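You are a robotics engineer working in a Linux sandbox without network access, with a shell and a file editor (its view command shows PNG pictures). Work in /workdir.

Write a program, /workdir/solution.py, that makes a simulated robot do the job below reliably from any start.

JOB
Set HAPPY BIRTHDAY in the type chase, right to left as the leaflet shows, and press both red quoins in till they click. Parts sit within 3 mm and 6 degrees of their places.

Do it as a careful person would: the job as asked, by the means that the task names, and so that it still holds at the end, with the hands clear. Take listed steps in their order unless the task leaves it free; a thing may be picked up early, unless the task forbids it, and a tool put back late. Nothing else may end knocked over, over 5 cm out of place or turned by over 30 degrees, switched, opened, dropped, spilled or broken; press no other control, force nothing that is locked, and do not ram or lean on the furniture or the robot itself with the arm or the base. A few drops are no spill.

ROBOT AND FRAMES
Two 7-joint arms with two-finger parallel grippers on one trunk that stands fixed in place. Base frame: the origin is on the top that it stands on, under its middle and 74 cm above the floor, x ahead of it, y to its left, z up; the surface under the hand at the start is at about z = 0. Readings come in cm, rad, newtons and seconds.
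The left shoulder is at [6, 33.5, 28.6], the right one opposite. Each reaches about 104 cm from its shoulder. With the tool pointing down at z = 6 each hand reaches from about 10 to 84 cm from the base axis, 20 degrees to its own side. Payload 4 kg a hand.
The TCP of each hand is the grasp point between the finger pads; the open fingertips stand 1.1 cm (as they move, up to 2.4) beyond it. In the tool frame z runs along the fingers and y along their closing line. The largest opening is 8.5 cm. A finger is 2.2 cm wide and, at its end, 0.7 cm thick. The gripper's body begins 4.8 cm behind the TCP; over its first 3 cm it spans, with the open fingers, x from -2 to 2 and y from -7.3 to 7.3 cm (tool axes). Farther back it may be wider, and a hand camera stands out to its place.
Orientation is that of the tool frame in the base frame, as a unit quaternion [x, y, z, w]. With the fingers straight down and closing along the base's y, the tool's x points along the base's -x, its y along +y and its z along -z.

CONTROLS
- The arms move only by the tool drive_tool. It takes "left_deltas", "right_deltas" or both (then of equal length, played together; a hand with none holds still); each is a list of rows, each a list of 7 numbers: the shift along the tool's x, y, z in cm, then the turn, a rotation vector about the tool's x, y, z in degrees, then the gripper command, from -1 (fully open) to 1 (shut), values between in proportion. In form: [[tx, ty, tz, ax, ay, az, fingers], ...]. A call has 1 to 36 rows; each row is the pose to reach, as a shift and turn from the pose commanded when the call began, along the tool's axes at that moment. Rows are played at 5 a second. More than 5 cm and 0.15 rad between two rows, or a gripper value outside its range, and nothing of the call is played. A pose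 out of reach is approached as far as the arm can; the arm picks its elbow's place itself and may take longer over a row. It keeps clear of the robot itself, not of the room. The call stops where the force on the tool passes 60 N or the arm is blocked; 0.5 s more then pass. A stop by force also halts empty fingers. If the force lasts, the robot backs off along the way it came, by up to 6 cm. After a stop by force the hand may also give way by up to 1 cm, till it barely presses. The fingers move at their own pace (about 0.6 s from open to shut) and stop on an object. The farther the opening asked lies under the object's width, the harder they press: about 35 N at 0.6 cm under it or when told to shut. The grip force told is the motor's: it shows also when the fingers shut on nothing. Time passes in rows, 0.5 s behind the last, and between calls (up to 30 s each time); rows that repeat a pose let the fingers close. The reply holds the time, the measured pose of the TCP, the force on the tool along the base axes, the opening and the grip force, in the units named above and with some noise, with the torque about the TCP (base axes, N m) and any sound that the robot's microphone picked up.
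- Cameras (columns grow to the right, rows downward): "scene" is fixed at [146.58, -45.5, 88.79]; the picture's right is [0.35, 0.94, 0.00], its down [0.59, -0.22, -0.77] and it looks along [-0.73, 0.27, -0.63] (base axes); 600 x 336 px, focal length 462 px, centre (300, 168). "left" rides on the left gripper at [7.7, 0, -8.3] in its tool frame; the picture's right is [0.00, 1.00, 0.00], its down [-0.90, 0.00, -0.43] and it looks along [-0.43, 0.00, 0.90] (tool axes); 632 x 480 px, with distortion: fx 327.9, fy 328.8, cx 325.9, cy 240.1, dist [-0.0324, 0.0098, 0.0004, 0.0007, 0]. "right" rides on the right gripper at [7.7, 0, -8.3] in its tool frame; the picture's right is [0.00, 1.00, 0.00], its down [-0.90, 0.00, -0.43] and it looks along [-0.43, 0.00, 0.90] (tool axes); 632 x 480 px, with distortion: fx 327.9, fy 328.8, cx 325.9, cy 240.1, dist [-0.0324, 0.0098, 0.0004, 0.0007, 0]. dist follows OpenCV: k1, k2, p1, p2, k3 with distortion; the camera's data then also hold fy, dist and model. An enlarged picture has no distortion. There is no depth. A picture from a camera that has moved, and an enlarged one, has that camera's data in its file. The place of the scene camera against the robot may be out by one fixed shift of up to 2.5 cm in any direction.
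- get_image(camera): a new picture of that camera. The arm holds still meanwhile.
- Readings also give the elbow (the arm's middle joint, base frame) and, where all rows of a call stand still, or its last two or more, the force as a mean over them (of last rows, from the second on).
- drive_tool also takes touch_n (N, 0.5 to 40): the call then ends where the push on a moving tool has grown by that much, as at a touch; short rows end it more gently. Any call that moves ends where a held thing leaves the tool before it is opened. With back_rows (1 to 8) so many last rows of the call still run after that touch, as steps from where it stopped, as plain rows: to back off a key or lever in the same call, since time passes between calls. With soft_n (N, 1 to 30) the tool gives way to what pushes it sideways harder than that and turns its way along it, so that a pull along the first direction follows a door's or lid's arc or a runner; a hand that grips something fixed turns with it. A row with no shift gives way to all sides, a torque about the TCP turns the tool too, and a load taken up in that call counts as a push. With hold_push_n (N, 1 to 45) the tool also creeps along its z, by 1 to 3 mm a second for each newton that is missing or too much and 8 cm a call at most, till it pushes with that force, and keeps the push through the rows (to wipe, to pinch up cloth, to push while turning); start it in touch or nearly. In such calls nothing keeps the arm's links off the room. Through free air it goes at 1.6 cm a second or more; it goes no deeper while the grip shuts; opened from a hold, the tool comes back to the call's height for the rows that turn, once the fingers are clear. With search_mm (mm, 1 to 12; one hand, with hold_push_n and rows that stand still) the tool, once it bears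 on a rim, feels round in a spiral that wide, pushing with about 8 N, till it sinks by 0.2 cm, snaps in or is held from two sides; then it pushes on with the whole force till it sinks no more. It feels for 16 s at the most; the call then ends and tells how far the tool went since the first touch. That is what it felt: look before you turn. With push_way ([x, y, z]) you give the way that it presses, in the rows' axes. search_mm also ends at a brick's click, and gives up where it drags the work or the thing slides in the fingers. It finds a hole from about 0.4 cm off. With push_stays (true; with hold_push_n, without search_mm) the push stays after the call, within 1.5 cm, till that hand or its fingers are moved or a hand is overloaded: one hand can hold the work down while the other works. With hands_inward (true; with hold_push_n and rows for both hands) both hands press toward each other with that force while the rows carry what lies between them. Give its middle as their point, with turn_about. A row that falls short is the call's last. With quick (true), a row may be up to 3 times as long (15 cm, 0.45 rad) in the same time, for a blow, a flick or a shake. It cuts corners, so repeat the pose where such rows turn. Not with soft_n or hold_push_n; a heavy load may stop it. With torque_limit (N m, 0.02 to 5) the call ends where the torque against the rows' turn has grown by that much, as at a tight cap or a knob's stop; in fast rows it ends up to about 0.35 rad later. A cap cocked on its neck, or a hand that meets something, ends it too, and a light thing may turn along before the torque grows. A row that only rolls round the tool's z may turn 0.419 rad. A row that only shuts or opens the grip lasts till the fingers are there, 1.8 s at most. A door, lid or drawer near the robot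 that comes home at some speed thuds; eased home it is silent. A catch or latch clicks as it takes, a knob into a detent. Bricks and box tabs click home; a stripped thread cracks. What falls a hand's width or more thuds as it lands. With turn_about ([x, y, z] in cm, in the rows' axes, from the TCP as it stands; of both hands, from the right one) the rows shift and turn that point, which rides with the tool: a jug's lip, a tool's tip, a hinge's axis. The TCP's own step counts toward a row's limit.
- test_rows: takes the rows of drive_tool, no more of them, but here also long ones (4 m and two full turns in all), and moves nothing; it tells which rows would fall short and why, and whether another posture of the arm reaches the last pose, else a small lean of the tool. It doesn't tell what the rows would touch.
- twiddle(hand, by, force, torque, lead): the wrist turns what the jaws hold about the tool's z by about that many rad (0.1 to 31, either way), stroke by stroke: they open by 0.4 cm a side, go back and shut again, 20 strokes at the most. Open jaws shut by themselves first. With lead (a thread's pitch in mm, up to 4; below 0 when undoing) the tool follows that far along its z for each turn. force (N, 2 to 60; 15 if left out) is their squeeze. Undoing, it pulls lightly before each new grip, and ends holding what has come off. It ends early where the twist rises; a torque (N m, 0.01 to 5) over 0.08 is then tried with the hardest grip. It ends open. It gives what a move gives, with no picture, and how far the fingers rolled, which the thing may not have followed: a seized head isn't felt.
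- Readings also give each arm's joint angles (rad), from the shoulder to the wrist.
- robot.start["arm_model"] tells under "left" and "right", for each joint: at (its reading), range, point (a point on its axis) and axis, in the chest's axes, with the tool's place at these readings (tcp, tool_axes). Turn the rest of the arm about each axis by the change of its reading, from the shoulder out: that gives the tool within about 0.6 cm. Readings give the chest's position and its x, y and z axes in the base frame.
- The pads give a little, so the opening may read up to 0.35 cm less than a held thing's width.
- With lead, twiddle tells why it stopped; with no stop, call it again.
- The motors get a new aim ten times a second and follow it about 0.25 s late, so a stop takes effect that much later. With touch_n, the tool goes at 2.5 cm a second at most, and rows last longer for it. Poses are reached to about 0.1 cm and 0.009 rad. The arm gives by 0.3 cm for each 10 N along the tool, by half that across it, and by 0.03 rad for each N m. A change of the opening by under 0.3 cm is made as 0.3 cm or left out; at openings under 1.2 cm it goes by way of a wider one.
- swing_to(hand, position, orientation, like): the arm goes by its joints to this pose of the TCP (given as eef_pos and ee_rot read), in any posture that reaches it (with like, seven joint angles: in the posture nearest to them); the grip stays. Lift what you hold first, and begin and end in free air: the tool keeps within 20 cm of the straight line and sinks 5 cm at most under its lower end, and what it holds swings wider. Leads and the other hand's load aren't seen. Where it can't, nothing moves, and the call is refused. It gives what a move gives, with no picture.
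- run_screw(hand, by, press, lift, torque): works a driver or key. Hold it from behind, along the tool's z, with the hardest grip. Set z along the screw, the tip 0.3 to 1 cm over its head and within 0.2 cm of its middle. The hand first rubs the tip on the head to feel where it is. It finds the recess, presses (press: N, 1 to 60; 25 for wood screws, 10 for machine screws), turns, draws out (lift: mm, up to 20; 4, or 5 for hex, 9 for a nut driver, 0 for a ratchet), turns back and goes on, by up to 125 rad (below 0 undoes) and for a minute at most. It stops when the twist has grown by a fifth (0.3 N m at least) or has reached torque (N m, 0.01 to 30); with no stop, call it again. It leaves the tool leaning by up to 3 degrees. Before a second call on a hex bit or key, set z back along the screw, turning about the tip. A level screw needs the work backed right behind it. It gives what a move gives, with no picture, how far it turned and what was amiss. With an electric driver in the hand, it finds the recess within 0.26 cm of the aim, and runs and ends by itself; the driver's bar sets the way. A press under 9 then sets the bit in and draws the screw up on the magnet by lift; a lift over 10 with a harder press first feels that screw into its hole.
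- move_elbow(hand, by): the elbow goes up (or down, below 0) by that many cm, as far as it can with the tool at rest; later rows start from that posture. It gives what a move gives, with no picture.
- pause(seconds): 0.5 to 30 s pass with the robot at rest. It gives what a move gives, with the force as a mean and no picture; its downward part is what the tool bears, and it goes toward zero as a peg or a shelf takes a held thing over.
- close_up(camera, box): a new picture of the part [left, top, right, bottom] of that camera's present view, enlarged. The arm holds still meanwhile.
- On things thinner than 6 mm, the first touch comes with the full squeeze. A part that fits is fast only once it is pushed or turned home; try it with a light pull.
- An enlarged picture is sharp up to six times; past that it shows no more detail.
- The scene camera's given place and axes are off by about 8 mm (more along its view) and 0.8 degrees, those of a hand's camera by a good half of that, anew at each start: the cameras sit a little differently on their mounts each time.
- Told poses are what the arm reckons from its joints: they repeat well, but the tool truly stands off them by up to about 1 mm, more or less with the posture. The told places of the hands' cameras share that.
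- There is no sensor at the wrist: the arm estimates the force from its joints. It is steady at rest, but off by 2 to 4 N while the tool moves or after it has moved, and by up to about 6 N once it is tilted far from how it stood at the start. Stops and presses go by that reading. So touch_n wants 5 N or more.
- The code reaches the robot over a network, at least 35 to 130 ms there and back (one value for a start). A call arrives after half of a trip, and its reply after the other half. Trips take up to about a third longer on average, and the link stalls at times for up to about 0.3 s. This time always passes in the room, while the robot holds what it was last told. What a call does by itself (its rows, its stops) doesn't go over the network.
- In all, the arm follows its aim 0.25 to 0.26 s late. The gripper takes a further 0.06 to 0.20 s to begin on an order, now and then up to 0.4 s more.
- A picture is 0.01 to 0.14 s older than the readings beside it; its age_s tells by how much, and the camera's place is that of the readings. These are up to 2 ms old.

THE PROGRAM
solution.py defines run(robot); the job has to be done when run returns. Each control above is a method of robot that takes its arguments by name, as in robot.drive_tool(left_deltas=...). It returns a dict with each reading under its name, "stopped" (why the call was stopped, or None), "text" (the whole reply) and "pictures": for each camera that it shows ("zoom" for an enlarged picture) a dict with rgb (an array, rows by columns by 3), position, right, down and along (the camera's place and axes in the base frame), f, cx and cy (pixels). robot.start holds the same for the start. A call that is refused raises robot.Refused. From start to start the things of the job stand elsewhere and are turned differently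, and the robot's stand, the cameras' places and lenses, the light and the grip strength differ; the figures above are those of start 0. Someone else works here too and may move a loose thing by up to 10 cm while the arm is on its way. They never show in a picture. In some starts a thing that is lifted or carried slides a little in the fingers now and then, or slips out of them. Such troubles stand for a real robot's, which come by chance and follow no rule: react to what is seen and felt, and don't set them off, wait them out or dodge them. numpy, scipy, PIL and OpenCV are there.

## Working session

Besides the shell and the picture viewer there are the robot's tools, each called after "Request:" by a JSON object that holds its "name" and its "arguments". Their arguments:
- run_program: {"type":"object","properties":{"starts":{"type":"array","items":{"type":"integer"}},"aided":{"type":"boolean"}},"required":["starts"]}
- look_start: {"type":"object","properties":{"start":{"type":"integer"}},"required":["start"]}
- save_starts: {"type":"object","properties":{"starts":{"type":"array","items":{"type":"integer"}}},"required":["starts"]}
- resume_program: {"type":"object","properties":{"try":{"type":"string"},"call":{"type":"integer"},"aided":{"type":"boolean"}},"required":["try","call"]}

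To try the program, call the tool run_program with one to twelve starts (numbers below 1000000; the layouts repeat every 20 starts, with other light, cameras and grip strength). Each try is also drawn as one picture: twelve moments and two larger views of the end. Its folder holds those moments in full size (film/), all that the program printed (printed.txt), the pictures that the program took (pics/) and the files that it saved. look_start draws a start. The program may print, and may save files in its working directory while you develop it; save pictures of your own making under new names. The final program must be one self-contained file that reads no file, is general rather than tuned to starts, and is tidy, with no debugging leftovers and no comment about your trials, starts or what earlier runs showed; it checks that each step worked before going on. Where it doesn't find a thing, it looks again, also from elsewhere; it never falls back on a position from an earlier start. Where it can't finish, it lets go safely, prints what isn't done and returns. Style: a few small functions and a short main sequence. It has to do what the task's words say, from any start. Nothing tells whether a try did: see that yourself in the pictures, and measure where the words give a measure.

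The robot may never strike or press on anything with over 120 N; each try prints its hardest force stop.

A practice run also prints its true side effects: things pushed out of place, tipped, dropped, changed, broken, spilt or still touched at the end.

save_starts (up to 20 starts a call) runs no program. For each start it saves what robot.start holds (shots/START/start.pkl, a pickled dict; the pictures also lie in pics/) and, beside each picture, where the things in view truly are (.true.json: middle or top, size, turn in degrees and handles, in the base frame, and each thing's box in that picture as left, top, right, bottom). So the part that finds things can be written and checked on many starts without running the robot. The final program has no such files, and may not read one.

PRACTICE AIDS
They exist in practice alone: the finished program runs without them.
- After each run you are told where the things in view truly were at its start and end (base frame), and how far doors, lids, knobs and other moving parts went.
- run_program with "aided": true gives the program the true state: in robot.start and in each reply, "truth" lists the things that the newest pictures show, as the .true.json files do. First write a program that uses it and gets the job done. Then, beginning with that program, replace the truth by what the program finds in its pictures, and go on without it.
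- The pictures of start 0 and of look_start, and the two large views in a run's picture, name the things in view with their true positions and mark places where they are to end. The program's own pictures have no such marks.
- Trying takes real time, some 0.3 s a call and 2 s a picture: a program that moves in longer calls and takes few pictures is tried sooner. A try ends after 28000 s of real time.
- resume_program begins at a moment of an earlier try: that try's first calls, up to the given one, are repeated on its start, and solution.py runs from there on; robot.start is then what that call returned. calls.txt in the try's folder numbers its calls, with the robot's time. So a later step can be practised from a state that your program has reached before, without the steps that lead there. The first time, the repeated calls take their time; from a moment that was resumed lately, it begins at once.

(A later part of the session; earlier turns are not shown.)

```bash
cd /workdir && cat src/a_head.py src/b_view.py src/c_find.py
```

```text
"""Set HAPPY BIRTHDAY in the type chase and lock both lines with their quoins.

Lengths are in cm and angles in rad. A pose on the table is (x, y, yaw) in the base frame.
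The chase's own x points to its red arrows and its y to the short slot; a block stands
right when its yaw is that of the chase.
"""
import itertools
from collections import namedtuple
from dataclasses import dataclass

import cv2
import numpy as np
from scipy import ndimage
from scipy.optimize import least_squares
from scipy.spatial.transform import Rotation as Rot

# ---------------------------------------------------------------- the things of the job

Line = namedtuple("Line", "names y length")
QUOIN = "quoin"
LINES = (Line((*"HAPPY", QUOIN), 2.8, 11.25), Line((*"BIRTHDAY", QUOIN), -2.8, 16.16))
CHASE_HALF, CHASE_TOP, SLOT_WIDTH, SLOT_FLOOR = np.array([11.0, 6.25]), 1.8, 2.45, 0.8
LEAFLET_HALF, LEAFLET_TOP, LEAFLET_LEAN = np.array([21.0, 9.65]), 26.5, 0.47
DEPTH, HEIGHT, RELIEF, CHAMFER = 2.4, 2.1, 0.22, 0.25
WIDTHS = {"H": 1.84, "A": 2.04, "P": 1.64, "Y": 1.95, "B": 1.76, "I": 1.0, "R": 1.78, "T": 1.69,
          "D": 1.9, "E": 1.5, "N": 1.97, QUOIN: 2.0}
SIZES = {name: np.array([width, DEPTH, HEIGHT]) for name, width in WIDTHS.items()}
SIZES[QUOIN] -= [0.06, 0.06, 0.1]
SYMMETRIC = ("H", "I", QUOIN)
# Middle lines of each letter's strokes as it prints, as x, y, x, y, ... in mm.
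STROKES = {
    "H": ([-5.85, -11, -5.85, 11], [5.85, -11, 5.85, 11], [-5.85, .3, 5.85, .3]),
    "A": ([-7.3, -11, 0, 10.5, 7.3, -11], [-4.5, -3.1, 4.5, -3.1]),
    "P": ([-4.85, -11, -4.85, 11], [-4.85, 7.8, 1.2, 7.8, 3.8, 6.6, 4.8, 3.5, 3.8, .3, 1.2, -1, -4.85, -1]),
    "Y": ([-7.1, 11, 0, -.5, 7.1, 11], [0, -.5, 0, -11]),
    "B": ([-5.4, -11, -5.4, 11], [-5.4, 7.9, 1.5, 7.9, 3.9, 6.8, 4.5, 4.5, 3.6, 1.8, 1, .4, -5.4, .4],
          [1, .4, 4.2, -.8, 5.4, -3.7, 4.5, -6.6, 1.8, -7.9, -5.4, -7.9]),
    "I": ([0, -11, 0, 11],),
    "R": ([-5.7, -11, -5.7, 11], [1, -.6, 6.4, -11],
          [-5.7, 7.9, 1.3, 7.9, 4, 6.7, 4.9, 3.7, 3.8, .7, 1.2, -.6, -5.7, -.6]),
    "T": ([-6, 7.85, 6, 7.85], [0, 7.85, 0, -11]),
    "D": ([-6, -11, -6, 11], [-6, 7.85, 0, 7.85, 4.2, 5.8, 6, 0, 4.2, -5.8, 0, -7.85, -6, -7.85]),
    "E": ([-4.4, -11, -4.4, 11], [-4.4, 7.85, 4.8, 7.85], [-4.4, .3, 4.4, .3], [-4.4, -7.85, 4.8, -7.85]),
    "N": ([-6.6, -11, -6.6, 11], [6.6, -11, 6.6, 11], [-6, 9.5, 6, -9.5]),
}


@dataclass(eq=False)
class Part:
    """A block or quoin as last seen; name is None for a thing that couldn't be read."""
    name: str
    pose: np.ndarray
    base: float = 0.0
    misfit: float = 1.0


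class Trouble(Exception):
    """A step didn't work out."""


# ---------------------------------------------------------------- plane geometry

def spin(yaw):
    return np.array([[np.cos(yaw), -np.sin(yaw)], [np.sin(yaw), np.cos(yaw)]])


def to_world(pose, xy):
    return xy @ spin(pose[2]).T + pose[:2]


def to_local(pose, xy):
    return (xy - pose[:2]) @ spin(pose[2])


def at_height(xy, z):
    return np.concatenate([xy, np.full(np.shape(xy)[:-1] + (1,), z)], -1)


def wrap(angle):
    return (angle + np.pi) % (2 * np.pi) - np.pi


def apart(a, b):
    return np.linalg.norm(np.asarray(a)[..., :2] - np.asarray(b)[..., :2], axis=-1)


def grid(middle, half, step):
    """Points of a square, indexed by x and then y."""
    ticks = np.arange(-half, half + step / 2, step)
    return np.stack(np.meshgrid(ticks, ticks, indexing="ij"), -1) + middle[:2]


def outside(local, half):
    """How far points lie outside a centred rectangle; negative within."""
    return np.maximum(np.abs(local[..., 0]) - half[0], np.abs(local[..., 1]) - half[1])


# ---------------------------------------------------------------- pictures

def table_colour(rgb):
    pixels = cv2.resize(rgb, None, fx=0.125, fy=0.125, interpolation=cv2.INTER_AREA).reshape(-1, 3).astype(float)
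    green = (pixels[:, 1] - np.maximum(pixels[:, 0], pixels[:, 2])) / (pixels.sum(1) + 150)
    return np.median(pixels[green >= np.percentile(green, 90) - 0.008], 0)


class View:
    """A picture in shares of the table's colour. mount corrects the camera's told place and axes."""

    def __init__(self, picture, mount, white=None):
        self.picture = picture
        self.white = table_colour(picture["rgb"]) if white is None else white
        self.colours = (picture["rgb"] / self.white).astype(np.float32)
        self.remount(mount)

    def remount(self, mount):
        told = Rot.from_matrix(np.column_stack([self.picture[key] for key in ("right", "down", "along")]))
        self.eye = self.picture["position"] + told.apply(mount[:3])
        self.axes = (told * Rot.from_rotvec(mount[3:])).as_matrix()

    def pixels(self, xy, z):
        camera = self.picture
        ray = (at_height(xy, z) - self.eye) @ self.axes
        x, y = np.moveaxis(ray[..., :2] / np.maximum(ray[..., 2:], 1e-3), -1, 0).clip(-2, 2)
        k1, k2, p1, p2, k3 = camera.get("dist", np.zeros(5))
        r2 = x * x + y * y
        swell = 1 + r2 * (k1 + r2 * (k2 + r2 * k3))
        u = x * swell + 2 * p1 * x * y + p2 * (r2 + 2 * x * x)
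        v = y * swell + 2 * p2 * x * y + p1 * (r2 + 2 * y * y)
        return np.stack([camera["cx"] + camera["f"] * u, camera["cy"] + camera.get("fy", camera["f"]) * v], -1)

    def shows(self, xy, z, margin=0.0):
        at, border = self.pixels(xy, z), margin * self.scale(xy)[..., None]
        return ((at > border) & (at < self.colours.shape[1::-1] - border)).all(-1)

    def scale(self, xy):
        """Pixels per cm at points of the table."""
        return self.picture["f"] / np.linalg.norm(at_height(xy, HEIGHT) - self.eye, axis=-1)

    def sample(self, xy, z):
        """Red, green and blue at a sheet of points; black outside the picture."""
        at = (self.pixels(xy, z) - 0.5).astype(np.float32)
        return np.moveaxis(cv2.remap(self.colours, at, None, cv2.INTER_LINEAR), -1, 0)

    def along_rays(self, xy, z, new_z):
        return self.eye[:2] + (xy - self.eye[:2]) * (self.eye[2] - new_z) / (self.eye[2] - z)


def is_table(colours):
    red, green, blue = ndimage.gaussian_filter(colours, (0, 1, 1))
    return (np.abs(red - blue) < 0.12 * green) & (red + blue < 2.11 * green) & (green > 0.33)


def warmth(colours):
    """High on wood and on red; near zero on the table, the chase, ink and the fingers."""
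    return colours[0] - colours[2]


# ---------------------------------------------------------------- reading blocks

def letter_distances(name):
    """Distance from the mirrored letter's outline on a 0.2 mm grid, negative on the ink."""
    ink = np.zeros((201, 201), np.uint8)
    for stroke in STROKES[name]:
        points = np.reshape(stroke, (-1, 2))[:, ::-1] * [5, -5] + 100
        cv2.polylines(ink, [np.int32(points * 16)], False, 1, 16, shift=4)
    ink[:, :53] = ink[:, 148:] = 0
    return 0.02 * (ndimage.distance_transform_edt(1 - ink) - ndimage.distance_transform_edt(ink))


LETTERS = {name: letter_distances(name) for name in STROKES}


def box_outline(top, foot, half):
    """How far rays pass from a box, given where they cross the planes of its top and foot."""
    middle, run = (top + foot) / 2, (top - foot) / 2
    (x, y), (dx, dy) = np.moveaxis(middle, -1, 0), np.moveaxis(run, -1, 0)
    across = (np.abs(x * dy - y * dx) - half[0] * np.abs(dy) - half[1] * np.abs(dx)) / (np.hypot(dx, dy) + 1e-6)
    return np.maximum(outside(np.abs(middle) - np.abs(run), half), across)


def draw_block(view, xy, name, pose, base, blur):
    """The shares that top, two sides, the sides' shading and the letter take of points in the plane of the top."""
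    def cover(distance):
        return 0.5 - 0.5 * np.tanh(distance / blur)

    half, height = SIZES[name][:2] / 2, SIZES[name][2]
    top, above = (to_local(pose, view.along_rays(xy, base + HEIGHT, base + height + up)) for up in (0, 1))
    rise = above - top
    face = cover(outside(top, half))
    sides = cover(box_outline(top, top - (height - CHAMFER) * rise, half)) - face
    past = (np.abs(top) - half) * np.abs(rise[..., ::-1])
    flank = cover((past[..., 1] - past[..., 0]) / (np.linalg.norm(rise, axis=-1) + 1e-6))
    shading = ((np.abs(top) - half) / (height * np.abs(rise) + 1e-6)).max(-1).clip(0, 1)
    ink = np.zeros_like(face)
    if name in LETTERS:
        cells = [np.moveaxis(top + up * rise, -1, 0) * 50 + 100 for up in (0, RELIEF / 2, RELIEF)]
        ink = cover(np.min([ndimage.map_coordinates(LETTERS[name], at, order=1, cval=2) for at in cells], 0))
    return np.stack([face * (1 - ink), sides * flank, sides * (1 - flank), sides * shading, ink], -1)


def patch(view, middle, z, step):
    """Points of a square round a block, and the picture's warmth there."""
    xy = grid(middle, 3.2, 0.04)
    every = round(step / 0.04)
    seen = ndimage.uniform_filter(warmth(view.sample(xy, z)), every | 1)
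    return xy[::every, ::every], seen[::every, ::every]


def guess_blocks(view, spot, base, names):
    """The likeliest names and poses for the thing at a spot."""
    xy, seen = patch(view, view.along_rays(spot, base + HEIGHT / 2, base + HEIGHT), base + HEIGHT, 0.16)
    guesses = []
    for name, yaw in itertools.product(names, np.radians(range(0, 360, 15))):
        drawn = draw_block(view, xy[4:-4, 4:-4], name, np.r_[spot, yaw], base, 0.16) @ [1, 0.8, 0.8, -0.2, 0.15]
        scores = cv2.matchTemplate(seen, drawn.astype(np.float32), cv2.TM_CCOEFF_NORMED)
        cell = np.unravel_index(scores.argmax(), scores.shape)
        guesses.append((scores.max(), name, np.r_[spot + (np.array(cell) - 4) * 0.16, yaw]))
    chosen = []
    for _, name, pose in sorted(guesses, key=lambda guess: -guess[0]):
        if len(chosen) < 5 and not any(name == n and abs(wrap(pose[2] - p[2])) < 0.6 for n, p in chosen):
            chosen.append((name, pose))
    return chosen


def fit_block(view, name, pose, base, top_only=False):
    """Shift and turn a block's drawing until it matches the picture; misfit is the share left unexplained."""
    xy, seen = patch(view, view.along_rays(pose[:2], base + HEIGHT / 2, base + HEIGHT), base + HEIGHT, 0.08)
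    top = to_local(pose, xy)
    foot = top if top_only else to_local(pose, view.along_rays(xy, base + HEIGHT, base))
    half = SIZES[name][:2] / 2
    near = outside(top, half) < 0 if top_only else box_outline(top, foot, half) < 0.6
    xy, seen, blur = xy[near], seen[near], np.hypot(0.06, 1.1 / view.scale(pose[:2]))

    def errors(pose):
        shares = np.column_stack([draw_block(view, xy, name, pose, base, blur), np.ones(len(xy))])
        return shares @ np.linalg.lstsq(shares, seen, rcond=1e-3)[0] - seen

    fit = least_squares(errors, pose, max_nfev=12, xtol=1e-4)
    return Part(name, fit.x, base, 2 * fit.cost / (len(seen) * seen.var() + 1e-9))


def is_red(view, spot, z):
    red, green, _ = view.sample(grid(spot, 0.5, 0.1), z).mean((1, 2))
    return red > 1.9 * green


def read_block(view, spot, base=0.0):
    names = [QUOIN] if is_red(view, spot, base + HEIGHT / 2) else LETTERS
    fits = [fit_block(view, name, pose, base) for name, pose in guess_blocks(view, spot, base, names)]
    return min(fits, key=lambda part: part.misfit)


def warm_spots(view):
    """Middles of block-sized things of wood or red that have table round them."""
    step = 0.25
    xy = grid(view.eye, min(75, 2.5 * view.eye[2]), step)
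    colours = view.sample(xy, HEIGHT / 2)
    warm = (ndimage.gaussian_filter(warmth(colours), 0.6) > 0.14).astype(np.uint8)
    warm = cv2.morphologyEx(warm, cv2.MORPH_CLOSE, np.ones((4, 4), np.uint8))
    mass = ndimage.gaussian_filter(warm.astype(float), 0.8 / step)
    ring = np.abs(apart(grid(np.zeros(2), 4, step), [0, 0]) - 3.3) < 0.4
    bare = cv2.filter2D(is_table(colours).astype(np.float32), -1, ring / ring.sum())
    peaks = (mass == ndimage.maximum_filter(mass, 11)) & (mass > 0.25) & (bare > 0.35)
    return [spot for spot in xy[peaks] if view.shows(spot, HEIGHT / 2, margin=2.0)]


def shows_bare_table(view, part):
    return is_table(view.sample(grid(part.pose, 0.4, 0.2), part.base + HEIGHT / 2)).all()


# ---------------------------------------------------------------- finding the chase and the leaflet

MAP_STEP = 0.5
MAP = grid(np.array([50.0, 0.0]), 68, MAP_STEP)


def map_layers(views, z):
    """Where any of the views shows table, and where wood, in the plane at height z."""
    samples = [view.sample(MAP, z) for view in views]
    return np.float32([np.any([is_table(colours) for colours in samples], 0),
                       np.any([warmth(colours) > 0.12 for colours in samples], 0)])


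def best_place(layers, stencil, size, yaws):
    """The score and the pose at which a stencil of weights agrees best with the map's layers."""
    found = []
    for yaw in yaws:
        weights = stencil(grid(np.zeros(2), size, MAP_STEP) @ spin(yaw))
        scores = sum(cv2.filter2D(layer, -1, np.float32(weight), borderType=cv2.BORDER_CONSTANT)
                     for layer, weight in zip(layers, weights))
        found.append((scores.max(), np.r_[MAP.reshape(-1, 2)[scores.argmax()], yaw]))
    return max(found, key=lambda place: place[0])


def share(mask):
    return mask / mask.sum()


def slot_distance(local):
    return np.min([outside(local - [0, line.y], (line.length / 2, SLOT_WIDTH / 2)) for line in LINES], 0)


def find_chase(views):
    def stencil(local):
        rim, slots = outside(local, CHASE_HALF), slot_distance(local) < 0
        return share((rim > 0) & (rim < 2)) - share(rim < 0), share(slots) - share((rim < 0) & ~slots)

    score, pose = best_place(map_layers(views, CHASE_TOP), stencil, 16, np.radians(range(0, 360, 4)))
    return pose if score > 1.0 else None


def find_leaflet(table, chase):
    """The pose of the leaflet's foot, with its y pointing away from the chase."""
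    def stencil(local):
        rim = outside(local, LEAFLET_HALF)
        front = local[..., 1] < -LEAFLET_HALF[1]
        beside = (local[..., 1] < 0) & ~front
        edge = (rim > 0) & (rim < 3)
        return [share(edge & front) + 0.7 * share(edge & beside) - 2 * share(rim < 0) - share((rim < 0) & (rim > -2))]

    return best_place([table], stencil, 28, chase[2] + np.radians(range(-60, 61, 2)))[1]


def chase_edges(ends):
    """Points on the edges of the plate and of its slots' empty parts, with normals that point off the plate."""
    points, normals = [], []
    frames = [(0.0, CHASE_HALF, 1, np.inf)]
    frames += [(line.y, np.array([line.length, SLOT_WIDTH]) / 2, -1, end) for line, end in zip(LINES, ends)]
    for (y, half, facing, end), axis, side in itertools.product(frames, (0, 1), (-1, 1)):
        across, along = np.eye(2)[axis], np.eye(2)[1 - axis]
        for step in np.arange(0.5 - half[1 - axis], half[1 - axis] - 0.45, 0.25):
            point = side * half * across + step * along + [0, y]
            if end > half[0] - 0.5 or point[0] < end - 1.5:
                points.append(point)
                normals.append(facing * side * across)
    return np.array(points), np.array(normals)


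def trace_edges(view, pose, points, normals, reach):
    """The edge points that the view shows, their normals, and the camera's rays to where each is seen."""
    ticks = np.arange(-reach - 0.2, reach + 0.2, 0.02)
    xy = to_world(pose, points[:, None] + ticks[:, None] * normals[:, None])
    _, green, blue = view.sample(xy, CHASE_TOP)
    grey = blue - green
    drop = -ndimage.gaussian_filter1d(grey, 3 + 4 * reach, axis=1, order=1)
    rows, at = np.arange(len(points)), drop[:, 10:-10].argmax(1) + 10
    before, after = (ndimage.uniform_filter1d(grey, 7, axis=1)[rows, at + shift] for shift in (-7, 7))
    good = (before > 0.07) & (before - after > 0.06) & view.shows(xy[:, [0, -1]], CHASE_TOP).all(1)
    rays = (at_height(xy[rows, at], CHASE_TOP) - view.eye) @ view.axes
    return points[good], normals[good], rays[good]


def edge_errors(view, pose, points, normals, rays):
    rays = rays @ view.axes.T
    seen = view.eye[:2] + rays[:, :2] * (CHASE_TOP - view.eye[2]) / rays[:, 2:]
    return ((to_local(pose, seen) - points) * normals).sum(1)


def fit_chase(views, pose, ends, mount=None):
    """Fit the chase's pose to its edges and, if one is given, the camera's mount too. None if they don't match."""
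    edges = chase_edges(ends)
    prior = np.r_[[1e-3] * 3, [0.1] * 3, [8.0] * 3]
    values = np.r_[pose, [] if mount is None else mount]

    def errors(values, traces):
        if mount is not None:
            for view in views:
                view.remount(values[3:])
        misses = [edge_errors(view, values[:3], *trace) for view, trace in zip(views, traces)]
        return np.concatenate(misses + [(values - np.r_[pose, np.zeros(6)][:len(values)]) * prior[:len(values)] / 10])

    for reach in (1.3, 0.6, 0.25, 0.15):
        traces = [trace_edges(view, values[:3], *edges, reach) for view in views]
        values = least_squares(errors, values, args=(traces,), loss="cauchy", f_scale=reach / 5, x_scale="jac").x
    matched = np.abs(errors(values, traces)[:-len(values)]) < 0.06
    normals = np.concatenate([trace[1] for trace in traces])[matched]
    return values if (np.abs(normals).sum(0) > np.array([12, 50]) * len(views)).all() else None
```

```bash
cd /workdir && cat src/d_arm.py src/e_move.py
```

```text
# ---------------------------------------------------------------- the arms

WIDE_OPEN, FINGERTIP, LINK_BALLS = 8.52, 2.4, 10
CAMERA_AT, CAMERA_AIM = np.array([7.7, 0, -8.3]), np.array([-0.26, 0, 0.966])
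HALF_TURN = Rot.from_rotvec([0, 0, np.pi])
UP = np.array([0, 0, 1.0])


def tool_turn(yaw, lean=0.0):
    """Fingers down and the camera looking along yaw; lean tips the fingers toward the camera's side."""
    return Rot.from_euler("ZY", [yaw, np.pi + lean])


def yaw_of(turn):
    x, y, _ = turn.apply([0, 1, 0])
    return np.arctan2(-x, y)


class Arm:
    """One arm with its readings, the pose last commanded, and its camera."""

    def __init__(self, robot, side):
        self.robot, self.side = robot, side
        model = robot.start["arm_model"][side]
        points, axes = np.array([*model["point"], model["tcp"]]), np.array(model["axis"])
        links = np.diff(points[1::2], axis=0)
        self.lengths = np.linalg.norm(links, axis=1)
        self.shoulder = robot.start["chest position"] + np.r_[points[0, :2], points[1, 2]]
        self.signs = np.ones(7)
        self.signs[::2] = np.sign([axes[0, 2], *(axes[2::2] * links).sum(1)])
        self.limits = np.array(model["range"]) + [0.1, -0.1]
        self.limits[3, 0] = 0.35
        self.mount, self.sideways, self.parked = np.zeros(6), 0.0, False
        self.opening, self.load, self.clicks = WIDE_OPEN, None, 0
        self.note(robot.start)
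        self.aim, self.turn = self.position, self.measured_turn

    def note(self, reply):
        self.position, self.force, self.joints, self.gap = (
            np.array(reply[f"{self.side}_{key}"]) for key in ("eef_pos", "contact_force", "joint angles", "finger_gap"))
        self.measured_turn = Rot.from_quat(reply[f"{self.side}_ee_rot"])
        sounds = [line for line in reply["text"].splitlines() if "heard" in line]
        self.clicks += any("snap" in line or "click" in line for line in sounds)

    def check_load(self):
        if self.load and self.gap < 0.85:
            self.load = None
            raise Trouble("the part slipped out of the fingers")

    def rows(self, position, turn, step):
        shift, twist = self.turn.inv().apply(position - self.aim), (self.turn.inv() * turn).as_rotvec()
        count = int(np.clip(max(np.linalg.norm(shift) / step, np.linalg.norm(twist) / 0.1) + 1, 1, 36))
        last, fingers = np.r_[shift, np.degrees(twist)], 1 - 2 * self.opening / WIDE_OPEN
        return {f"{self.side}_deltas": [[*(last * (row + 1) / count).tolist(), fingers] for row in range(count)]}

    def drive(self, position, turn=None, step=2.0, touch=None):
        """Go in a straight line; true if a touch of that many newtons ended it."""
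        turn = self.turn if turn is None else turn
        reply = self.robot.drive_tool(**self.rows(position, turn, step), **({"touch_n": touch} if touch else {}))
        self.note(reply)
        way = position - self.aim
        done = np.clip((self.position - self.aim) @ way / (way @ way + 1e-9), 0, 1) if reply["stopped"] else 1
        self.aim, self.turn = self.aim + done * way, turn
        self.check_load()
        if reply["stopped"] and not touch:
            raise Trouble(f"the {self.side} arm was stopped: {reply['stopped']}")
        return bool(reply["stopped"])

    def can_drive(self, position, turn):
        return "fall short" not in self.robot.test_rows(**self.rows(position, turn, 2.0))["text"]

    def open_to(self, opening):
        self.load = None
        if abs(opening - self.opening) > 0.05:
            self.opening = float(opening)
            self.drive(self.aim)

    def swing(self, joints):
        """Go by the joints to a posture; false if the robot refuses."""
        points, turns = self.skeleton(joints)
        try:
            reply = self.robot.swing_to(hand=self.side, position=points[-1, 0].tolist(),
                                        orientation=turns[0].as_quat().tolist(), like=joints.tolist())
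        except self.robot.Refused:
            return False
        self.note(reply)
        self.parked = False
        self.aim, self.turn = (self.position, self.measured_turn) if reply["stopped"] else (points[-1, 0], turns[0])
        self.check_load()
        if reply["stopped"]:
            raise Trouble(f"the {self.side} arm was stopped: {reply['stopped']}")
        return True

    def look(self):
        return View(self.robot.get_image(camera=self.side)["pictures"][self.side], self.mount)

    def close_up(self, view, spot):
        size = np.array(view.colours.shape[1::-1])
        half = size / 2 * max(view.scale(spot) / 30, 1 / 6)
        middle = np.clip(view.pixels(spot, HEIGHT / 2), half, size - half)
        reply = self.robot.close_up(camera=self.side, box=np.r_[middle - half, middle + half].clip(0).tolist())
        return View(reply["pictures"]["zoom"], self.mount, view.white)

    def skeleton(self, joints):
        """Shoulder, elbow, wrist and TCP, and the tool's turn, for one or more postures."""
        angles = np.atleast_2d(joints) * self.signs
        upper = Rot.from_euler("ZY", angles[:, :2])
        fore = upper * Rot.from_euler("ZY", angles[:, 2:4])
        hand = fore * Rot.from_euler("ZYZ", angles[:, 4:])
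        links = [link.apply(UP * length) for link, length in zip((upper, fore, hand), self.lengths)]
        return self.shoulder + np.cumsum([0 * links[0], *links], 0), hand * HALF_TURN

    def posture(self, position, turn):
        """The joint angles that reach a pose with the elbow upright, clear of any wall beside it; or None."""
        upper, fore, hand = self.lengths
        x, y, z = position - turn.apply(UP * hand) - self.shoulder
        bend = np.arccos(np.clip((x * x + y * y + z * z - upper ** 2 - fore ** 2) / (2 * upper * fore), -1, 1))
        heading = np.arctan2(y, x)
        pitch = np.arctan2(np.hypot(x, y), z) - np.arctan2(fore * np.sin(bend), upper + fore * np.cos(bend))
        wrist = (Rot.from_euler("ZY", [heading, pitch + bend]).inv() * turn * HALF_TURN).as_euler("ZYZ")
        if abs(wrist[0]) > np.pi / 2:
            wrist = wrist * [1, -1, 1] + [np.pi, 0, np.pi]
        joints = wrap(np.r_[heading, pitch, 0, bend, wrist] * self.signs)
        fits = (joints > self.limits[:, 0]).all() and (joints < self.limits[:, 1]).all()
        return joints if fits and abs(heading) < 1.75 else None

    def balls(self, joints, opening, loaded=False):
        """Centres and radii of balls that fill the hand and the arm in one or more postures."""
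        finger = itertools.product(np.linspace(-0.8, 0.8, 5), (-1, 1), (2.0, 1.5, 1.0, 0.4, -0.3, -1.0))
        hand = [(x, side * (opening / 2 + 0.35), z, 0.38) for x, side, z in finger]
        hand += [(0, side * (opening / 2 + y), z, 1.6) for side in (-1, 1) for y, z in ((0.9, -2.8), (1.9, -5.5))]
        hand += [(8, y, -9.3, 2.2) for y in (-3.2, 0, 3.2)] + [(0, 0, z, 4.8) for z in range(-10, -31, -5)]
        hand = np.array(hand + [(0, 0, 2.1, 1.5)] * loaded)
        points, turns = self.skeleton(joints)
        centres = points[-1][:, None] + hand[:, :3] @ turns.as_matrix().transpose(0, 2, 1)
        links = [a + (b - a) * part for a, b in zip(points, points[1:3]) for part in np.linspace(0.2, 1, LINK_BALLS // 2)]
        return np.concatenate([centres, np.stack(links, 1)], 1), np.r_[hand[:, 3], [5.5] * LINK_BALLS]


# ---------------------------------------------------------------- what is known of the table

def box(pose, z, half, tilt=0.0):
    return np.r_[pose[:2], z], Rot.from_euler("ZX", [pose[2], tilt]).as_matrix(), np.array(half)


def box_distance(points, centre, axes, half):
    past = np.abs((points - centre) @ axes) - half
    return np.linalg.norm(past.clip(0), axis=-1) + past.max(-1).clip(None, 0)


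class Scene:
    """The arms, the things on the table and how far the job has got."""

    def __init__(self, robot):
        self.arms = [Arm(robot, "right"), Arm(robot, "left")]
        self.parts = []
        self.chase = self.leaflet = self.table = None
        self.ends = [line.length / 2 for line in LINES]
        self.counts = [0 for _ in LINES]

    def clicks(self):
        return sum(arm.clicks for arm in self.arms)

    def at(self, spot):
        """The known parts that may be the thing seen at a spot."""
        return [part for part in self.parts if apart(part.pose, spot) < (1.8 if part.name else 3.0)]

    def room(self, centres, radii):
        """How far balls keep from the leaflet and from the table's edges, where walls may stand."""
        if self.leaflet is None:
            return (centres[..., 2] - radii)[:, :-LINK_BALLS].min() - LEAFLET_TOP
        seen = MAP[self.table]
        low, high = np.minimum(seen.min(0), [-8, -41]), np.maximum(seen.max(0), [70, 41])
        inside = np.minimum(centres[..., :2] - low, high - centres[..., :2]).min(-1)
        run = LEAFLET_TOP * np.tan(LEAFLET_LEAN)
        middle = to_world(self.leaflet, np.array([0, run / 2 - LEAFLET_HALF[1] + 1]))
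        board = box(np.r_[middle, self.leaflet[2]], LEAFLET_TOP / 2 - 0.5,
                    (LEAFLET_HALF[0] + 1.5, 2.0, np.hypot(run, LEAFLET_TOP) / 2), -LEAFLET_LEAN)
        return (np.minimum(inside, box_distance(centres, *board)) - radii).min()

    def clearance(self, centres, radii, but=None):
        """How far balls keep from everything known, leaving out one part."""
        boxes = [box(self.chase, 0, (*CHASE_HALF, CHASE_TOP))]
        for line, end in zip(LINES, self.ends):
            if end < line.length / 2:
                middle = to_world(self.chase, np.array([(line.length / 2 + end) / 2, line.y]))
                half = (line.length / 2 - end) / 2, DEPTH / 2, HEIGHT + RELIEF
                boxes.append(box(np.r_[middle, self.chase[2]], SLOT_FLOOR, half))
        for part in self.parts:
            if part is not but and apart(part.pose, centres[0, 0]) < 25:
                half = SIZES[part.name][:2] / 2 if part.name else (1.4, 1.4)
                boxes.append(box(part.pose, part.base, (*half, HEIGHT + RELIEF)))
        nearest = np.min([box_distance(centres, *thing) for thing in boxes] + [centres[..., 2]], 0)
        return min((nearest - radii).min(), self.room(centres, radii))


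# ---------------------------------------------------------------- getting about

def raised(joints, by, aside=0.0):
    """The posture with the shoulder pitched back and turned aside."""
    return joints + [aside, -by, 0, 0, 0, by if abs(joints[4]) < 0.3 and joints[5] + by < 1.95 else 0, 0]


def way_is_free(scene, arm, postures):
    path = np.concatenate([np.linspace(a, b, 16) for a, b in zip(postures, postures[1:])])
    centres, radii = arm.balls(path, arm.gap, bool(arm.load))
    lowest = (centres[..., 2] - radii).min(1)
    room = min(0.5, scene.room(centres[:1], radii) - 0.1, scene.room(centres[-1:], radii) - 0.1)
    return lowest.min() > min(3.7, lowest[0] - 0.1, lowest[-1] - 0.1) and scene.room(centres, radii) > room


def swing_round(scene, arm, goal):
    """Swing to a posture by the lowest way that is free; false if there is none."""
    start = arm.joints
    ways = [[]] + [[raised((start + goal) / 2, by, aside)] for by in (0.04, 0.1, 0.2) for aside in (0, -0.25, 0.25)]
    ways += [[raised(start, by), raised(goal, by)] for by in (0.12, 0.3, 0.55)]
    for way in ways:
        if way_is_free(scene, arm, [start, *way, goal]):
            if all(arm.swing(joints) for joints in [*way, goal]):
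                return True
            if way:
                break
    return False


def park(scene, arm):
    side = np.sign(arm.shoulder[1])
    if not arm.parked and not swing_round(scene, arm, arm.posture(np.array([38, 28 * side, 44]), tool_turn(0.4 * side))):
        raise Trouble(f"the {arm.side} arm found no way out of the work")
    arm.parked = True


def travel(scene, arm, goal):
    """Make this the working arm and swing it to a posture; false if there is no way."""
    for other in scene.arms:
        if other is not arm:
            park(scene, other)
    scene.arm = arm
    return swing_round(scene, arm, goal)


def effort(scene, arm, joints):
    """What it costs to bring an arm to a posture."""
    return np.abs(joints - arm.joints).max() / 3 + (arm is not scene.arm)


def aim_camera(scene, spot, distance, arms=None, yaws=np.radians(range(0, 360, 30)), leans=(0, 0.45, 0.9, -0.3)):
    """Bring a hand's camera to look at a spot of the table; false if neither gets there."""
    choices = []
    for arm, yaw, lean in itertools.product(arms or scene.arms, yaws, leans):
        turn = tool_turn(yaw, lean)
        joints = arm.posture(at_height(spot[:2], 1.0) - turn.apply(CAMERA_AT + distance * CAMERA_AIM), turn)
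        if joints is not None and scene.clearance(*arm.balls(joints, WIDE_OPEN)) > 2:
            choices.append((effort(scene, arm, joints) + abs(lean), arm, joints))
    choices.sort(key=lambda choice: choice[0])
    if not any(travel(scene, arm, joints) for _, arm, joints in choices[:12]):
        return False
    scene.arm.open_to(WIDE_OPEN)
    return True


# ---------------------------------------------------------------- looking

GOOD_READING = 0.2


def survey(scene):
    """Find the chase, the table and the leaflet with both hands, from above anything that may stand there."""
    views = []
    for arm in scene.arms:
        views.append(View(arm.robot.start["pictures"][arm.side], arm.mount))
        arm.drive(np.r_[arm.aim[:2], max(arm.aim[2], LEAFLET_TOP + 7)])
    for count, (x, y, lean) in enumerate(((33, 20, 0.5), (55, 20, 0.0), (46, 14, 0.25), (46, 28, 0.25))):
        for arm in scene.arms:
            side = np.sign(arm.shoulder[1])
            joints = arm.posture(np.array([x, y * side, LEAFLET_TOP + 7]), tool_turn(0.1 * side, lean))
            if joints is not None and swing_round(scene, arm, joints):
                views.append(arm.look())
        scene.chase = find_chase(views) if count else None
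        if scene.chase is not None:
            table = map_layers(views, 0.0)[0]
            pieces, _ = ndimage.label(ndimage.binary_opening(table, iterations=2))
            scene.table = pieces == np.bincount(pieces[pieces > 0]).argmax()
            scene.leaflet = find_leaflet(table, scene.chase)
            for view in views:
                scene.parts += [Part(None, np.r_[spot, 0]) for spot in loose_spots(scene, view) if not scene.at(spot)]
            return
    raise Trouble("the chase wasn't found")


def calibrate(scene, arm):
    """Find how the camera sits on its mount, from views of the chase from either end."""
    views = []
    for way, ahead in itertools.product(scene.chase[2] + np.array([0, np.pi]), (-5, 4)):
        spot = to_world(np.r_[scene.chase[:2], way], np.array([ahead, 0]))
        if aim_camera(scene, spot, 18, [arm], way + np.array([0, -0.3, 0.3]), (0, 0.3)):
            views.append(arm.look())
    values = fit_chase(views, scene.chase, scene.ends, arm.mount) if len(views) > 2 else None
    if values is None:
        raise Trouble("the chase's edges weren't seen")
    scene.chase, arm.mount = values[:3], values[3:]


def loose_spots(scene, view):
    return [spot for spot in warm_spots(view) if scene.room(at_height(spot, 1.0), 0.0) > 0]


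def read_spot(arm, view, spot, close_ups):
    """Read the thing at a spot from an enlarged picture, taking one if none shows it yet."""
    close_up = next((picture for picture in close_ups if picture.shows(spot, HEIGHT / 2, margin=3.5)), None)
    if close_up is None:
        close_up = arm.close_up(view, spot)
        close_ups.append(close_up)
    part = read_block(close_up, spot)
    return part if part.misfit < GOOD_READING else Part(None, np.r_[spot, 0])


def observe(scene, focus, far=False):
    """Update the list of loose parts, reading those near the focus and, with far, all that have no name yet."""
    view, close_ups, fresh = scene.arm.look(), [], []
    scene.parts = [part for part in scene.parts if not shows_bare_table(view, part)]
    for spot in sorted(loose_spots(scene, view), key=lambda spot: apart(spot, focus)):
        known = scene.at(spot)
        named = next((part for part in known if part.name), None)
        wanted = apart(spot, focus) < 6 or far and not named
        seen = read_spot(scene.arm, view, spot, close_ups) if wanted else Part(None, np.r_[spot, 0])
        if named and named.name == seen.name in SYMMETRIC:
            seen.pose[2] += np.pi * (abs(wrap(seen.pose[2] - named.pose[2])) > np.pi / 2)
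        if seen.name or not named:
            scene.parts = [part for part in scene.parts if part not in known]
            fresh.append(seen)
    scene.parts += fresh
    return fresh


def places_to_look(scene, places):
    """The given places, then those of things that have no name yet, and then the whole table."""
    yield from places
    visited = list(places)
    while unread := [part.pose for part in scene.parts
                     if not part.name and all(apart(part.pose, place) > 3 for place in visited)]:
        visited.append(min(unread, key=lambda pose: apart(pose, scene.arm.position)))
        yield visited[-1]
    yield from sorted(MAP[::40, ::40][scene.table[::40, ::40]], key=lambda spot: apart(spot, scene.chase))


def search(scene, name, places):
    """Look about until a part with this name is known."""
    spots = places_to_look(scene, places)
    while not any(part.name == name for part in scene.parts):
        spot = next(spots, None)
        if spot is None:
            raise Trouble(f"no {name} was found")
        if aim_camera(scene, spot, 28):
            observe(scene, spot, far=True)
```

```bash
cd /workdir && cat src/f_job.py src/z_debug.py
```

```text
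# ---------------------------------------------------------------- taking parts

# twist: the tool's yaw against the block's; shift: along the fingers' width; play: what the opening has to spare.
Grasp = namedtuple("Grasp", "arm twist lean shift play direct")
HOVER = 4.8 * UP


def tool_pose(grasp, pose, base):
    """Where the tool is when it has this grasp on a block that stands at a pose."""
    yaw, slant = pose[2] + grasp.twist, abs(np.sin(grasp.lean))
    turn = tool_turn(yaw, grasp.lean)
    pinch = at_height(to_world(np.r_[pose[:2], yaw], np.array([grasp.shift, 0])), base + 1.8 + 0.1 * slant)
    return pinch - turn.apply(UP * (1.75 - 0.55 * slant)), turn


def span(grasp, name):
    return np.abs([np.sin(grasp.twist), np.cos(grasp.twist)]) @ SIZES[name][:2]


def hover_posture(grasp, pose, base):
    """The posture above a grasp, if both it and the grasp are in reach."""
    position, turn = tool_pose(grasp, pose, base)
    low, high = (grasp.arm.posture(at, turn) for at in (position, position + HOVER))
    return None if low is None or high is None or np.abs(high - low).max() > 0.6 else high


def grasp_clearance(scene, grasp, part):
    joints = grasp.arm.posture(*tool_pose(grasp, part.pose, part.base))
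    if joints is None:
        return -1.0
    return scene.clearance(*grasp.arm.balls(joints, span(grasp, part.name) + grasp.play), but=part)


def setting_grasps(scene, name, place):
    """Upright grasps by top and bottom, with the fingers clear of the side that meets the line."""
    back = 1.25 - WIDTHS[name] / 2
    grasps = [Grasp(arm, twist, 0.0, -back * np.cos(twist), play, True)
              for arm, twist, play in itertools.product(scene.arms, (0, np.pi), (1.1, 0.6))]
    return [grasp for grasp in grasps if hover_posture(grasp, place, SLOT_FLOOR) is not None]


def fetching_grasps(scene):
    """Any grasps that will do to carry a part to a better place."""
    leans = np.radians([0, 15, 30, 42, 52, 60, -15, -32])
    return [Grasp(arm, twist, lean, shift, play, False) for arm, twist, lean, (shift, play) in itertools.product(
        scene.arms, np.radians(range(0, 360, 15)), leans, ((0, 1.2), (0, 0.6), (0.6, 0.6), (-0.6, 0.6)))]


def ranked(scene, grasps, parts):
    """The pairs of grasp and part that are in reach and clear of other things, best first."""
    choices = []
    for grasp, part in itertools.product(grasps, parts):
        joints = hover_posture(grasp, part.pose, part.base)
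        if joints is not None:
            awkward = 3 * abs(np.sin(2 * grasp.twist)) + abs(grasp.lean) + (grasp.play < 1)
            awkward += 0 if grasp.direct else abs(grasp.shift)
            cost = effort(scene, grasp.arm, joints) + awkward + apart(part.pose, grasp.arm.shoulder) / 40
            choices.append((cost, grasp, part))
    choices.sort(key=lambda choice: choice[0])
    return ((grasp, part) for _, grasp, part in choices if grasp_clearance(scene, grasp, part) > 0.15)


def hover_over(scene, name, place, tried):
    """Go above the best grasp on a part with this name; that grasp and the part."""
    parts = [part for part in scene.parts if part.name == name]
    for grasps in (setting_grasps(scene, name, place), fetching_grasps(scene)) if parts else ():
        for grasp, part in itertools.islice(ranked(scene, grasps, parts), 30):
            if tried.count(grasp) < 2 and travel(scene, grasp.arm, hover_posture(grasp, part.pose, part.base)):
                tried.append(grasp)
                grasp.arm.open_to(span(grasp, name) + 2.2)
                return grasp, part
    raise Trouble(f"no way was found to take the {name}")


def can_take(scene, grasp, part):
    arm = grasp.arm
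    position, turn = tool_pose(grasp, part.pose, part.base)
    near = apart(position, arm.aim) < 3 and (turn * arm.turn.inv()).magnitude() < 0.3
    return near and grasp_clearance(scene, grasp, part) > 0.1 and arm.can_drive(position, turn)


def approach(scene, name, place):
    """Hover over a part with this name and measure it afresh; the grasp to take it with, and the part."""
    tried = []
    while len(tried) < 8:
        grasp, expected = hover_over(scene, name, place, tried)
        fresh = observe(scene, expected.pose)
        expected.name = None
        for part in fresh:
            if part.name == name and can_take(scene, grasp, part):
                return grasp, part
    raise Trouble(f"no way was found to take the {name}")


def take(scene, grasp, part):
    arm, width = grasp.arm, span(grasp, part.name)
    position, turn = tool_pose(grasp, part.pose, part.base)
    arm.open_to(width + grasp.play)
    arm.drive(position + 2 * UP, turn)
    if arm.drive(position, step=0.4, touch=7) and arm.position[2] > position[2] + 0.35:
        raise Trouble("the fingers met something on the way down")
    arm.open_to(0)
    if arm.gap < 0.85 or grasp.direct and abs(arm.gap - DEPTH) > 0.07:
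        arm.open_to(width + grasp.play)
        raise Trouble(f"the {part.name} wasn't gripped squarely")
    arm.load = grasp, part
    scene.parts.remove(part)
    arm.drive(position + HOVER)


def free_spots(scene, near):
    """Places of the table with room all round, handiest first."""
    spots = MAP[::4, ::4][ndimage.distance_transform_edt(scene.table)[::4, ::4] * MAP_STEP > 4.5]
    spots = spots[outside(to_local(scene.chase, spots), CHASE_HALF) > 4.5]
    for part in scene.parts:
        spots = spots[apart(spots, part.pose) > 6]
    handy = np.abs(apart(spots, scene.arm.shoulder) - 50) < 17
    return spots[np.argsort(apart(spots, near) + 0.5 * apart(spots, scene.chase) + 100 * ~handy)]


def put_down(scene, place):
    """Stand the held part on a free spot from which it can go straight into the chase."""
    arm = scene.arm
    grasp, part = arm.load
    setting = setting_grasps(scene, part.name, place)
    for spot, twist in itertools.product(free_spots(scene, arm.position)[:60], (0, -0.4, 0.4, -0.9, 0.9)):
        moved = Part(part.name, np.r_[spot, yaw_of(arm.turn) - grasp.twist + twist])
        joints = hover_posture(grasp, moved.pose, 0.0)
        if joints is None or grasp_clearance(scene, grasp, moved) < 0.2 or not any(ranked(scene, setting, [moved])):
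            continue
        if not travel(scene, arm, joints):
            continue
        position, _ = tool_pose(grasp, moved.pose, 0.0)
        arm.drive(position + 3 * UP)
        if arm.drive(position - 0.1 * UP, step=0.4, touch=6) and arm.position[2] > position[2] + 1.2:
            arm.drive(position + HOVER)
            continue
        arm.open_to(arm.gap + 1.4)
        scene.parts.append(moved)
        arm.drive(position + HOVER)
        return
    raise Trouble(f"no place was found to put the {part.name} down")


# ---------------------------------------------------------------- setting parts

SIDEWAYS = (0, 0.1, -0.1, 0.2, -0.2, 0.05, -0.05, 0.3, -0.3)
ALL_ROUND = sorted(itertools.product((0, -0.15, 0.15, -0.3, 0.3), (0, 0.1, -0.1)), key=np.linalg.norm)


def in_line(scene, index, x, dy=0.0):
    return np.r_[to_world(scene.chase, np.array([x, LINES[index].y + dy])), scene.chase[2]]


def measure_chase(scene):
    pose = fit_chase([scene.arm.look()], scene.chase, scene.ends)
    if pose is None:
        raise Trouble("the chase isn't where it was")
    scene.chase = pose


def lower_into_slot(scene, grasp, index, x, nudges, above):
    """Feel the held part into the slot from some height above its seat, trying a little aside if it won't go."""
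    arm = grasp.arm
    for dx, dy in nudges:
        seat, turn = tool_pose(grasp, in_line(scene, index, x + dx, arm.sideways + dy), SLOT_FLOOR)
        arm.drive(seat + (above + 0.2) * UP, turn)
        arm.drive(seat + above * UP + np.r_[(seat - arm.position)[:2], 0])
        arm.drive(np.r_[arm.aim[:2], seat[2] - 0.5], step=0.25, touch=7)
        if arm.position[2] < seat[2] + 0.65:
            arm.sideways += dy + spin(scene.chase[2])[:, 1] @ (arm.position - seat)[:2] / 2
            return x + dx
        arm.drive(np.r_[arm.aim[:2], seat[2] + above + 0.2])
    raise Trouble("the part didn't go into the slot")


def set_letter(scene, grasp, index, name):
    """Lower the held letter behind the line and slide it toward the arrow until they meet."""
    arm, x = grasp.arm, scene.ends[index] - WIDTHS[name] / 2
    lower_into_slot(scene, grasp, index, x - 0.7, [(0, dy) for dy in SIDEWAYS], 1.5)
    goal, _ = tool_pose(grasp, in_line(scene, index, x + 1.3), 0.0)
    way = at_height(spin(scene.chase[2])[:, 0], 0.0)
    arm.drive(arm.position + 0.15 * UP)
    arm.drive(arm.aim + way * (way @ (goal - arm.aim)), step=0.1, touch=6)
    return x


def set_quoin(scene, grasp, index):
    """Lower the held quoin into the middle of the gap that the letters leave."""
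    return lower_into_slot(scene, grasp, index, (scene.ends[index] - LINES[index].length / 2) / 2, ALL_ROUND, 2.5)


def set_part(scene, index, place):
    arm = scene.arm
    grasp, part = arm.load
    joints = hover_posture(grasp, place, SLOT_FLOOR)
    if joints is None or not travel(scene, arm, joints):
        raise Trouble("no way was found to the chase")
    measure_chase(scene)
    x = set_quoin(scene, grasp, index) if part.name == QUOIN else set_letter(scene, grasp, index, part.name)
    arm.open_to(DEPTH + 1.0)
    arm.drive(arm.aim + HOVER)
    view, pose = arm.look(), in_line(scene, index, x)
    if part.name == QUOIN:
        if not is_red(view, pose, SLOT_FLOOR + HEIGHT):
            raise Trouble("the quoin isn't in its place")
        scene.ends[index] = -LINES[index].length / 2
    else:
        seen = fit_block(view, part.name, pose, SLOT_FLOOR, top_only=True)
        if seen.misfit > 0.35 or apart(seen.pose, pose) > 0.4:
            raise Trouble(f"the {part.name} isn't in its place")
        scene.ends[index] = to_local(scene.chase, seen.pose[:2])[0] - WIDTHS[part.name] / 2
    scene.counts[index] += 1


def back_off(scene, place):
    """After a mishap, rise to a safe height and put down whatever is still held."""
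    arm = scene.arm
    arm.drive(np.r_[arm.aim[:2], max(arm.aim[2], 9.2)])
    if arm.load:
        put_down(scene, place)


def bring(scene, index):
    """Find the line's next part and set it, starting over after any mishap."""
    name, places, mishaps = LINES[index].names[scene.counts[index]], [], []
    while len(mishaps) < 8:
        place = in_line(scene, index, scene.ends[index] - WIDTHS[name] / 2)
        try:
            if mishaps:
                back_off(scene, place)
            search(scene, name, places)
            for _ in range(4):
                grasp, part = approach(scene, name, place)
                take(scene, grasp, part)
                if grasp.direct:
                    return set_part(scene, index, place)
                put_down(scene, place)
            raise Trouble(f"the {name} couldn't be taken upright")
        except Trouble as trouble:
            mishaps.append(trouble)
            places = [scene.arm.position]
    raise mishaps[-1]


def press_quoin(scene, index):
    """Press on the line's quoin with shut fingers, harder and harder until it clicks."""
    arm = scene.arm
    for aside in (0.55, 0.85):
        if scene.clicks() > index:
            return
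        top = at_height(in_line(scene, index, aside - LINES[index].length / 2)[:2], SLOT_FLOOR + HEIGHT + FINGERTIP)
        arm.open_to(0)
        arm.drive(top + UP)
        arm.drive(top - 0.6 * UP, step=0.25, touch=6)
        while scene.clicks() <= index and np.linalg.norm(arm.force) < 50 and arm.aim[2] > top[2] - 4.5:
            arm.drive(arm.aim - 0.2 * UP)
        arm.drive(top + HOVER)
    if scene.clicks() <= index:
        raise Trouble("the quoin didn't click")


def run(robot):
    scene = Scene(robot)
    try:
        survey(scene)
        for arm in sorted(scene.arms, key=lambda arm: apart(arm.shoulder, scene.leaflet)):
            calibrate(scene, arm)
        for index, line in enumerate(LINES):
            for _ in line.names:
                bring(scene, index)
            press_quoin(scene, index)
        for arm in scene.arms:
            park(scene, arm)
    except Trouble as trouble:
        print("Not done:", trouble)


# ======================================================== DEBUG HARNESS (not in the final program)
import time as _time, pickle as _pickle, traceback as _tb
np.set_printoptions(precision=2, suppress=True, linewidth=200)
_S = {"n": 0, "clock": 0, "t0": _time.time(), "truth": [], "f": None, "lowers": 0}
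def _log(*a, show=False):
    if _S["f"] is None: _S["f"] = open("log.txt", "w")
    line = f"[{_S['n']:4d} {_S['clock']:6.1f} {_time.time()-_S['t0']:5.0f}] " + " ".join(str(x).replace('np.float64', '') for x in a)
    _S["f"].write(line + "\n"); _S["f"].flush()
    if show: print(line[:200])
class _Robot:
    def __init__(s, r): s.r = r; s.start = r.start; s.Refused = r.Refused
    def __getattr__(s, k):
        def call(**kw):
            _S["n"] += 1
            try: rep = getattr(s.r, k)(**kw)
            except s.r.Refused as e: _log("  REFUSED", k, kw.get("hand"), np.array(kw.get("position", 0)), str(e)[:200]); raise
            _S["clock"] = rep.get("clock", _S["clock"])
            if rep.get("truth") and k == "get_image": _S["truth"] = rep["truth"]
            ex = [l[:220] for l in rep["text"].split("\n") if not l.startswith(("left", "right", "chest", "clock")) and "changed by as much" not in l and "every row is in reach" not in l]
            if ex and k not in ("get_image", "close_up"): _log("  TEXT", k, ex)
            return rep
        return call
def _short(x):
    if isinstance(x, Part): return f"{x.name}{np.r_[x.pose[:2], np.degrees(wrap(x.pose[2]))]}b{x.base}m{x.misfit:.2f}"
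    if isinstance(x, Arm): return x.side
    if isinstance(x, Grasp): return f"G({x.arm.side} tw{np.degrees(x.twist):.0f} ln{np.degrees(x.lean):.0f} sh{x.shift:.2f} pl{x.play} {'direct' if x.direct else 'fetch'})"
    if isinstance(x, (Scene, View)): return ""
    if isinstance(x, (tuple, list)): return "(" + " ".join(map(_short, x[:20])) + ")"
    if isinstance(x, float): return f"{x:.2f}"
    return str(x)
def _trace(name, after=None, args=True):
    if name not in globals(): return
    f = globals()[name]
    def g(*a, **k):
        if args: _log(">", name, *map(_short, a))
        r = f(*a, **k)
        if after: _log("<", name, _short(r), after(*a))
        return r
    globals()[name] = g
_drive, _swing = Arm.drive, Arm.swing
def _d(s, position, turn=None, step=2.0, touch=None):
    try:
        r = "?"; r = _drive(s, position, turn, step, touch); return r
    finally: _log("    drive", s.side[0], position, "at", s.position - position, "F", s.force, "gap", s.gap, "TOUCH" if r is True else "", f"t{touch}" if touch else "")
def _s(s, joints):
    try: return _swing(s, joints)
    finally: _log("    swing", s.side[0], s.aim, "err", s.position - s.aim, "q", s.joints, "gap", s.gap, "F", s.force)
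Arm.drive, Arm.swing = _d, _s
def _things():
    t = _S["truth"]; return t["things"] if isinstance(t, dict) else t
def _near(p, r):
    return [(t["name"].replace("wooden letter ", ""), t["centre"], t["yaw"], t["tilt"]) for t in _things() if apart(t["centre"], p) < r]
def _held(sc):
    arm = sc.arm
    if not _S["truth"] or not arm.load: return ""
    g, p = arm.load
    t = [t for t in _things() if t["centre"][2] > 4.5 and "leaf" not in t["name"]]
    if not t: return "HELD? none"
    d = np.array(t[0]["centre"]) - arm.position
    d = np.r_[to_local(np.r_[0, 0, yaw_of(arm.turn)], d[:2]) + [g.shift, 0], d[2] + 2.39 + .13 * (p.name == QUOIN)]
    return f"HELD {p.name} off {d} yaw {t[0]['yaw']} tilt {t[0]['tilt']}"
_trace("survey", lambda sc: f"chase {sc.chase} leaflet {sc.leaflet} table {MAP[sc.table].min(0)} {MAP[sc.table].max(0)} " + " ".join(str(p.pose[:2]) for p in sc.parts))
_trace("calibrate", lambda sc, arm: f"{sc.chase} {arm.mount[:3]} {np.degrees(arm.mount[3:])}")
_trace("measure_chase", lambda sc: f"{sc.chase[:2]} {np.degrees(sc.chase[2]):.2f} {_held(sc)}", False)
_trace("approach", lambda *a: "")
_trace("hover_over", lambda *a: "", False)
_trace("lower_into_slot", lambda sc, g, i, x, *a: f"asked {x:.2f} sideways {g.arm.sideways:.2f}", False)
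_trace("set_part", lambda sc, *a: f"ends {np.array(sc.ends)}")
for _n in ("put_down", "press_quoin", "bring", "aim_camera", "stand_up", "back_off", "rescue", "roll_over", "check_line"): _trace(_n)
_trace("read_block", lambda *a: "", False)
_fit = fit_block
def fit_block(*a, **k):
    r = _fit(*a, **k)
    if k.get("top_only"): _log("  verify", _short(r), r.pose - a[2])
    return r
def _trouble(s, *a):
    Exception.__init__(s, *a)
    sc = _S.get("scene"); _log("TROUBLE", *a, sc.arm.position if sc else "", show=True)
    if sc:
        robots = [arm.robot for arm in sc.arms]
        for arm in sc.arms: arm.robot = None
        state = dict(sc.__dict__, arms=[dict(arm.__dict__, load=None) for arm in sc.arms], arm=sc.arms.index(sc.arm), parts=[p.__dict__ for p in sc.parts])
        _pickle.dump(state, open(f"state{_S['n']}.pkl", "wb"))
        for arm, r in zip(sc.arms, robots): arm.robot = r
    if sc and _S["truth"] and "slip" in str(a):
        sc.arm.robot.pause(seconds=1.0); sc.arm.robot.get_image(camera="scene"); _log("  TRUTH", [t for t in _near(sc.arm.position, 99) if t[3] > 3 or 2.1 < t[1][2] < 9 or apart(t[1], sc.arm.position) < 5], show=True)
Trouble.__init__ = _trouble
_init = Scene.__init__
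def _i(s, robot): _init(s, robot); _S["scene"] = s
Scene.__init__ = _i
_run = run
def run(robot):
    try: _run(_Robot(robot))
    except Exception: _log(_tb.format_exc()); raise
    _log("END", _S["scene"].counts, _S["scene"].clicks(), show=True)
```

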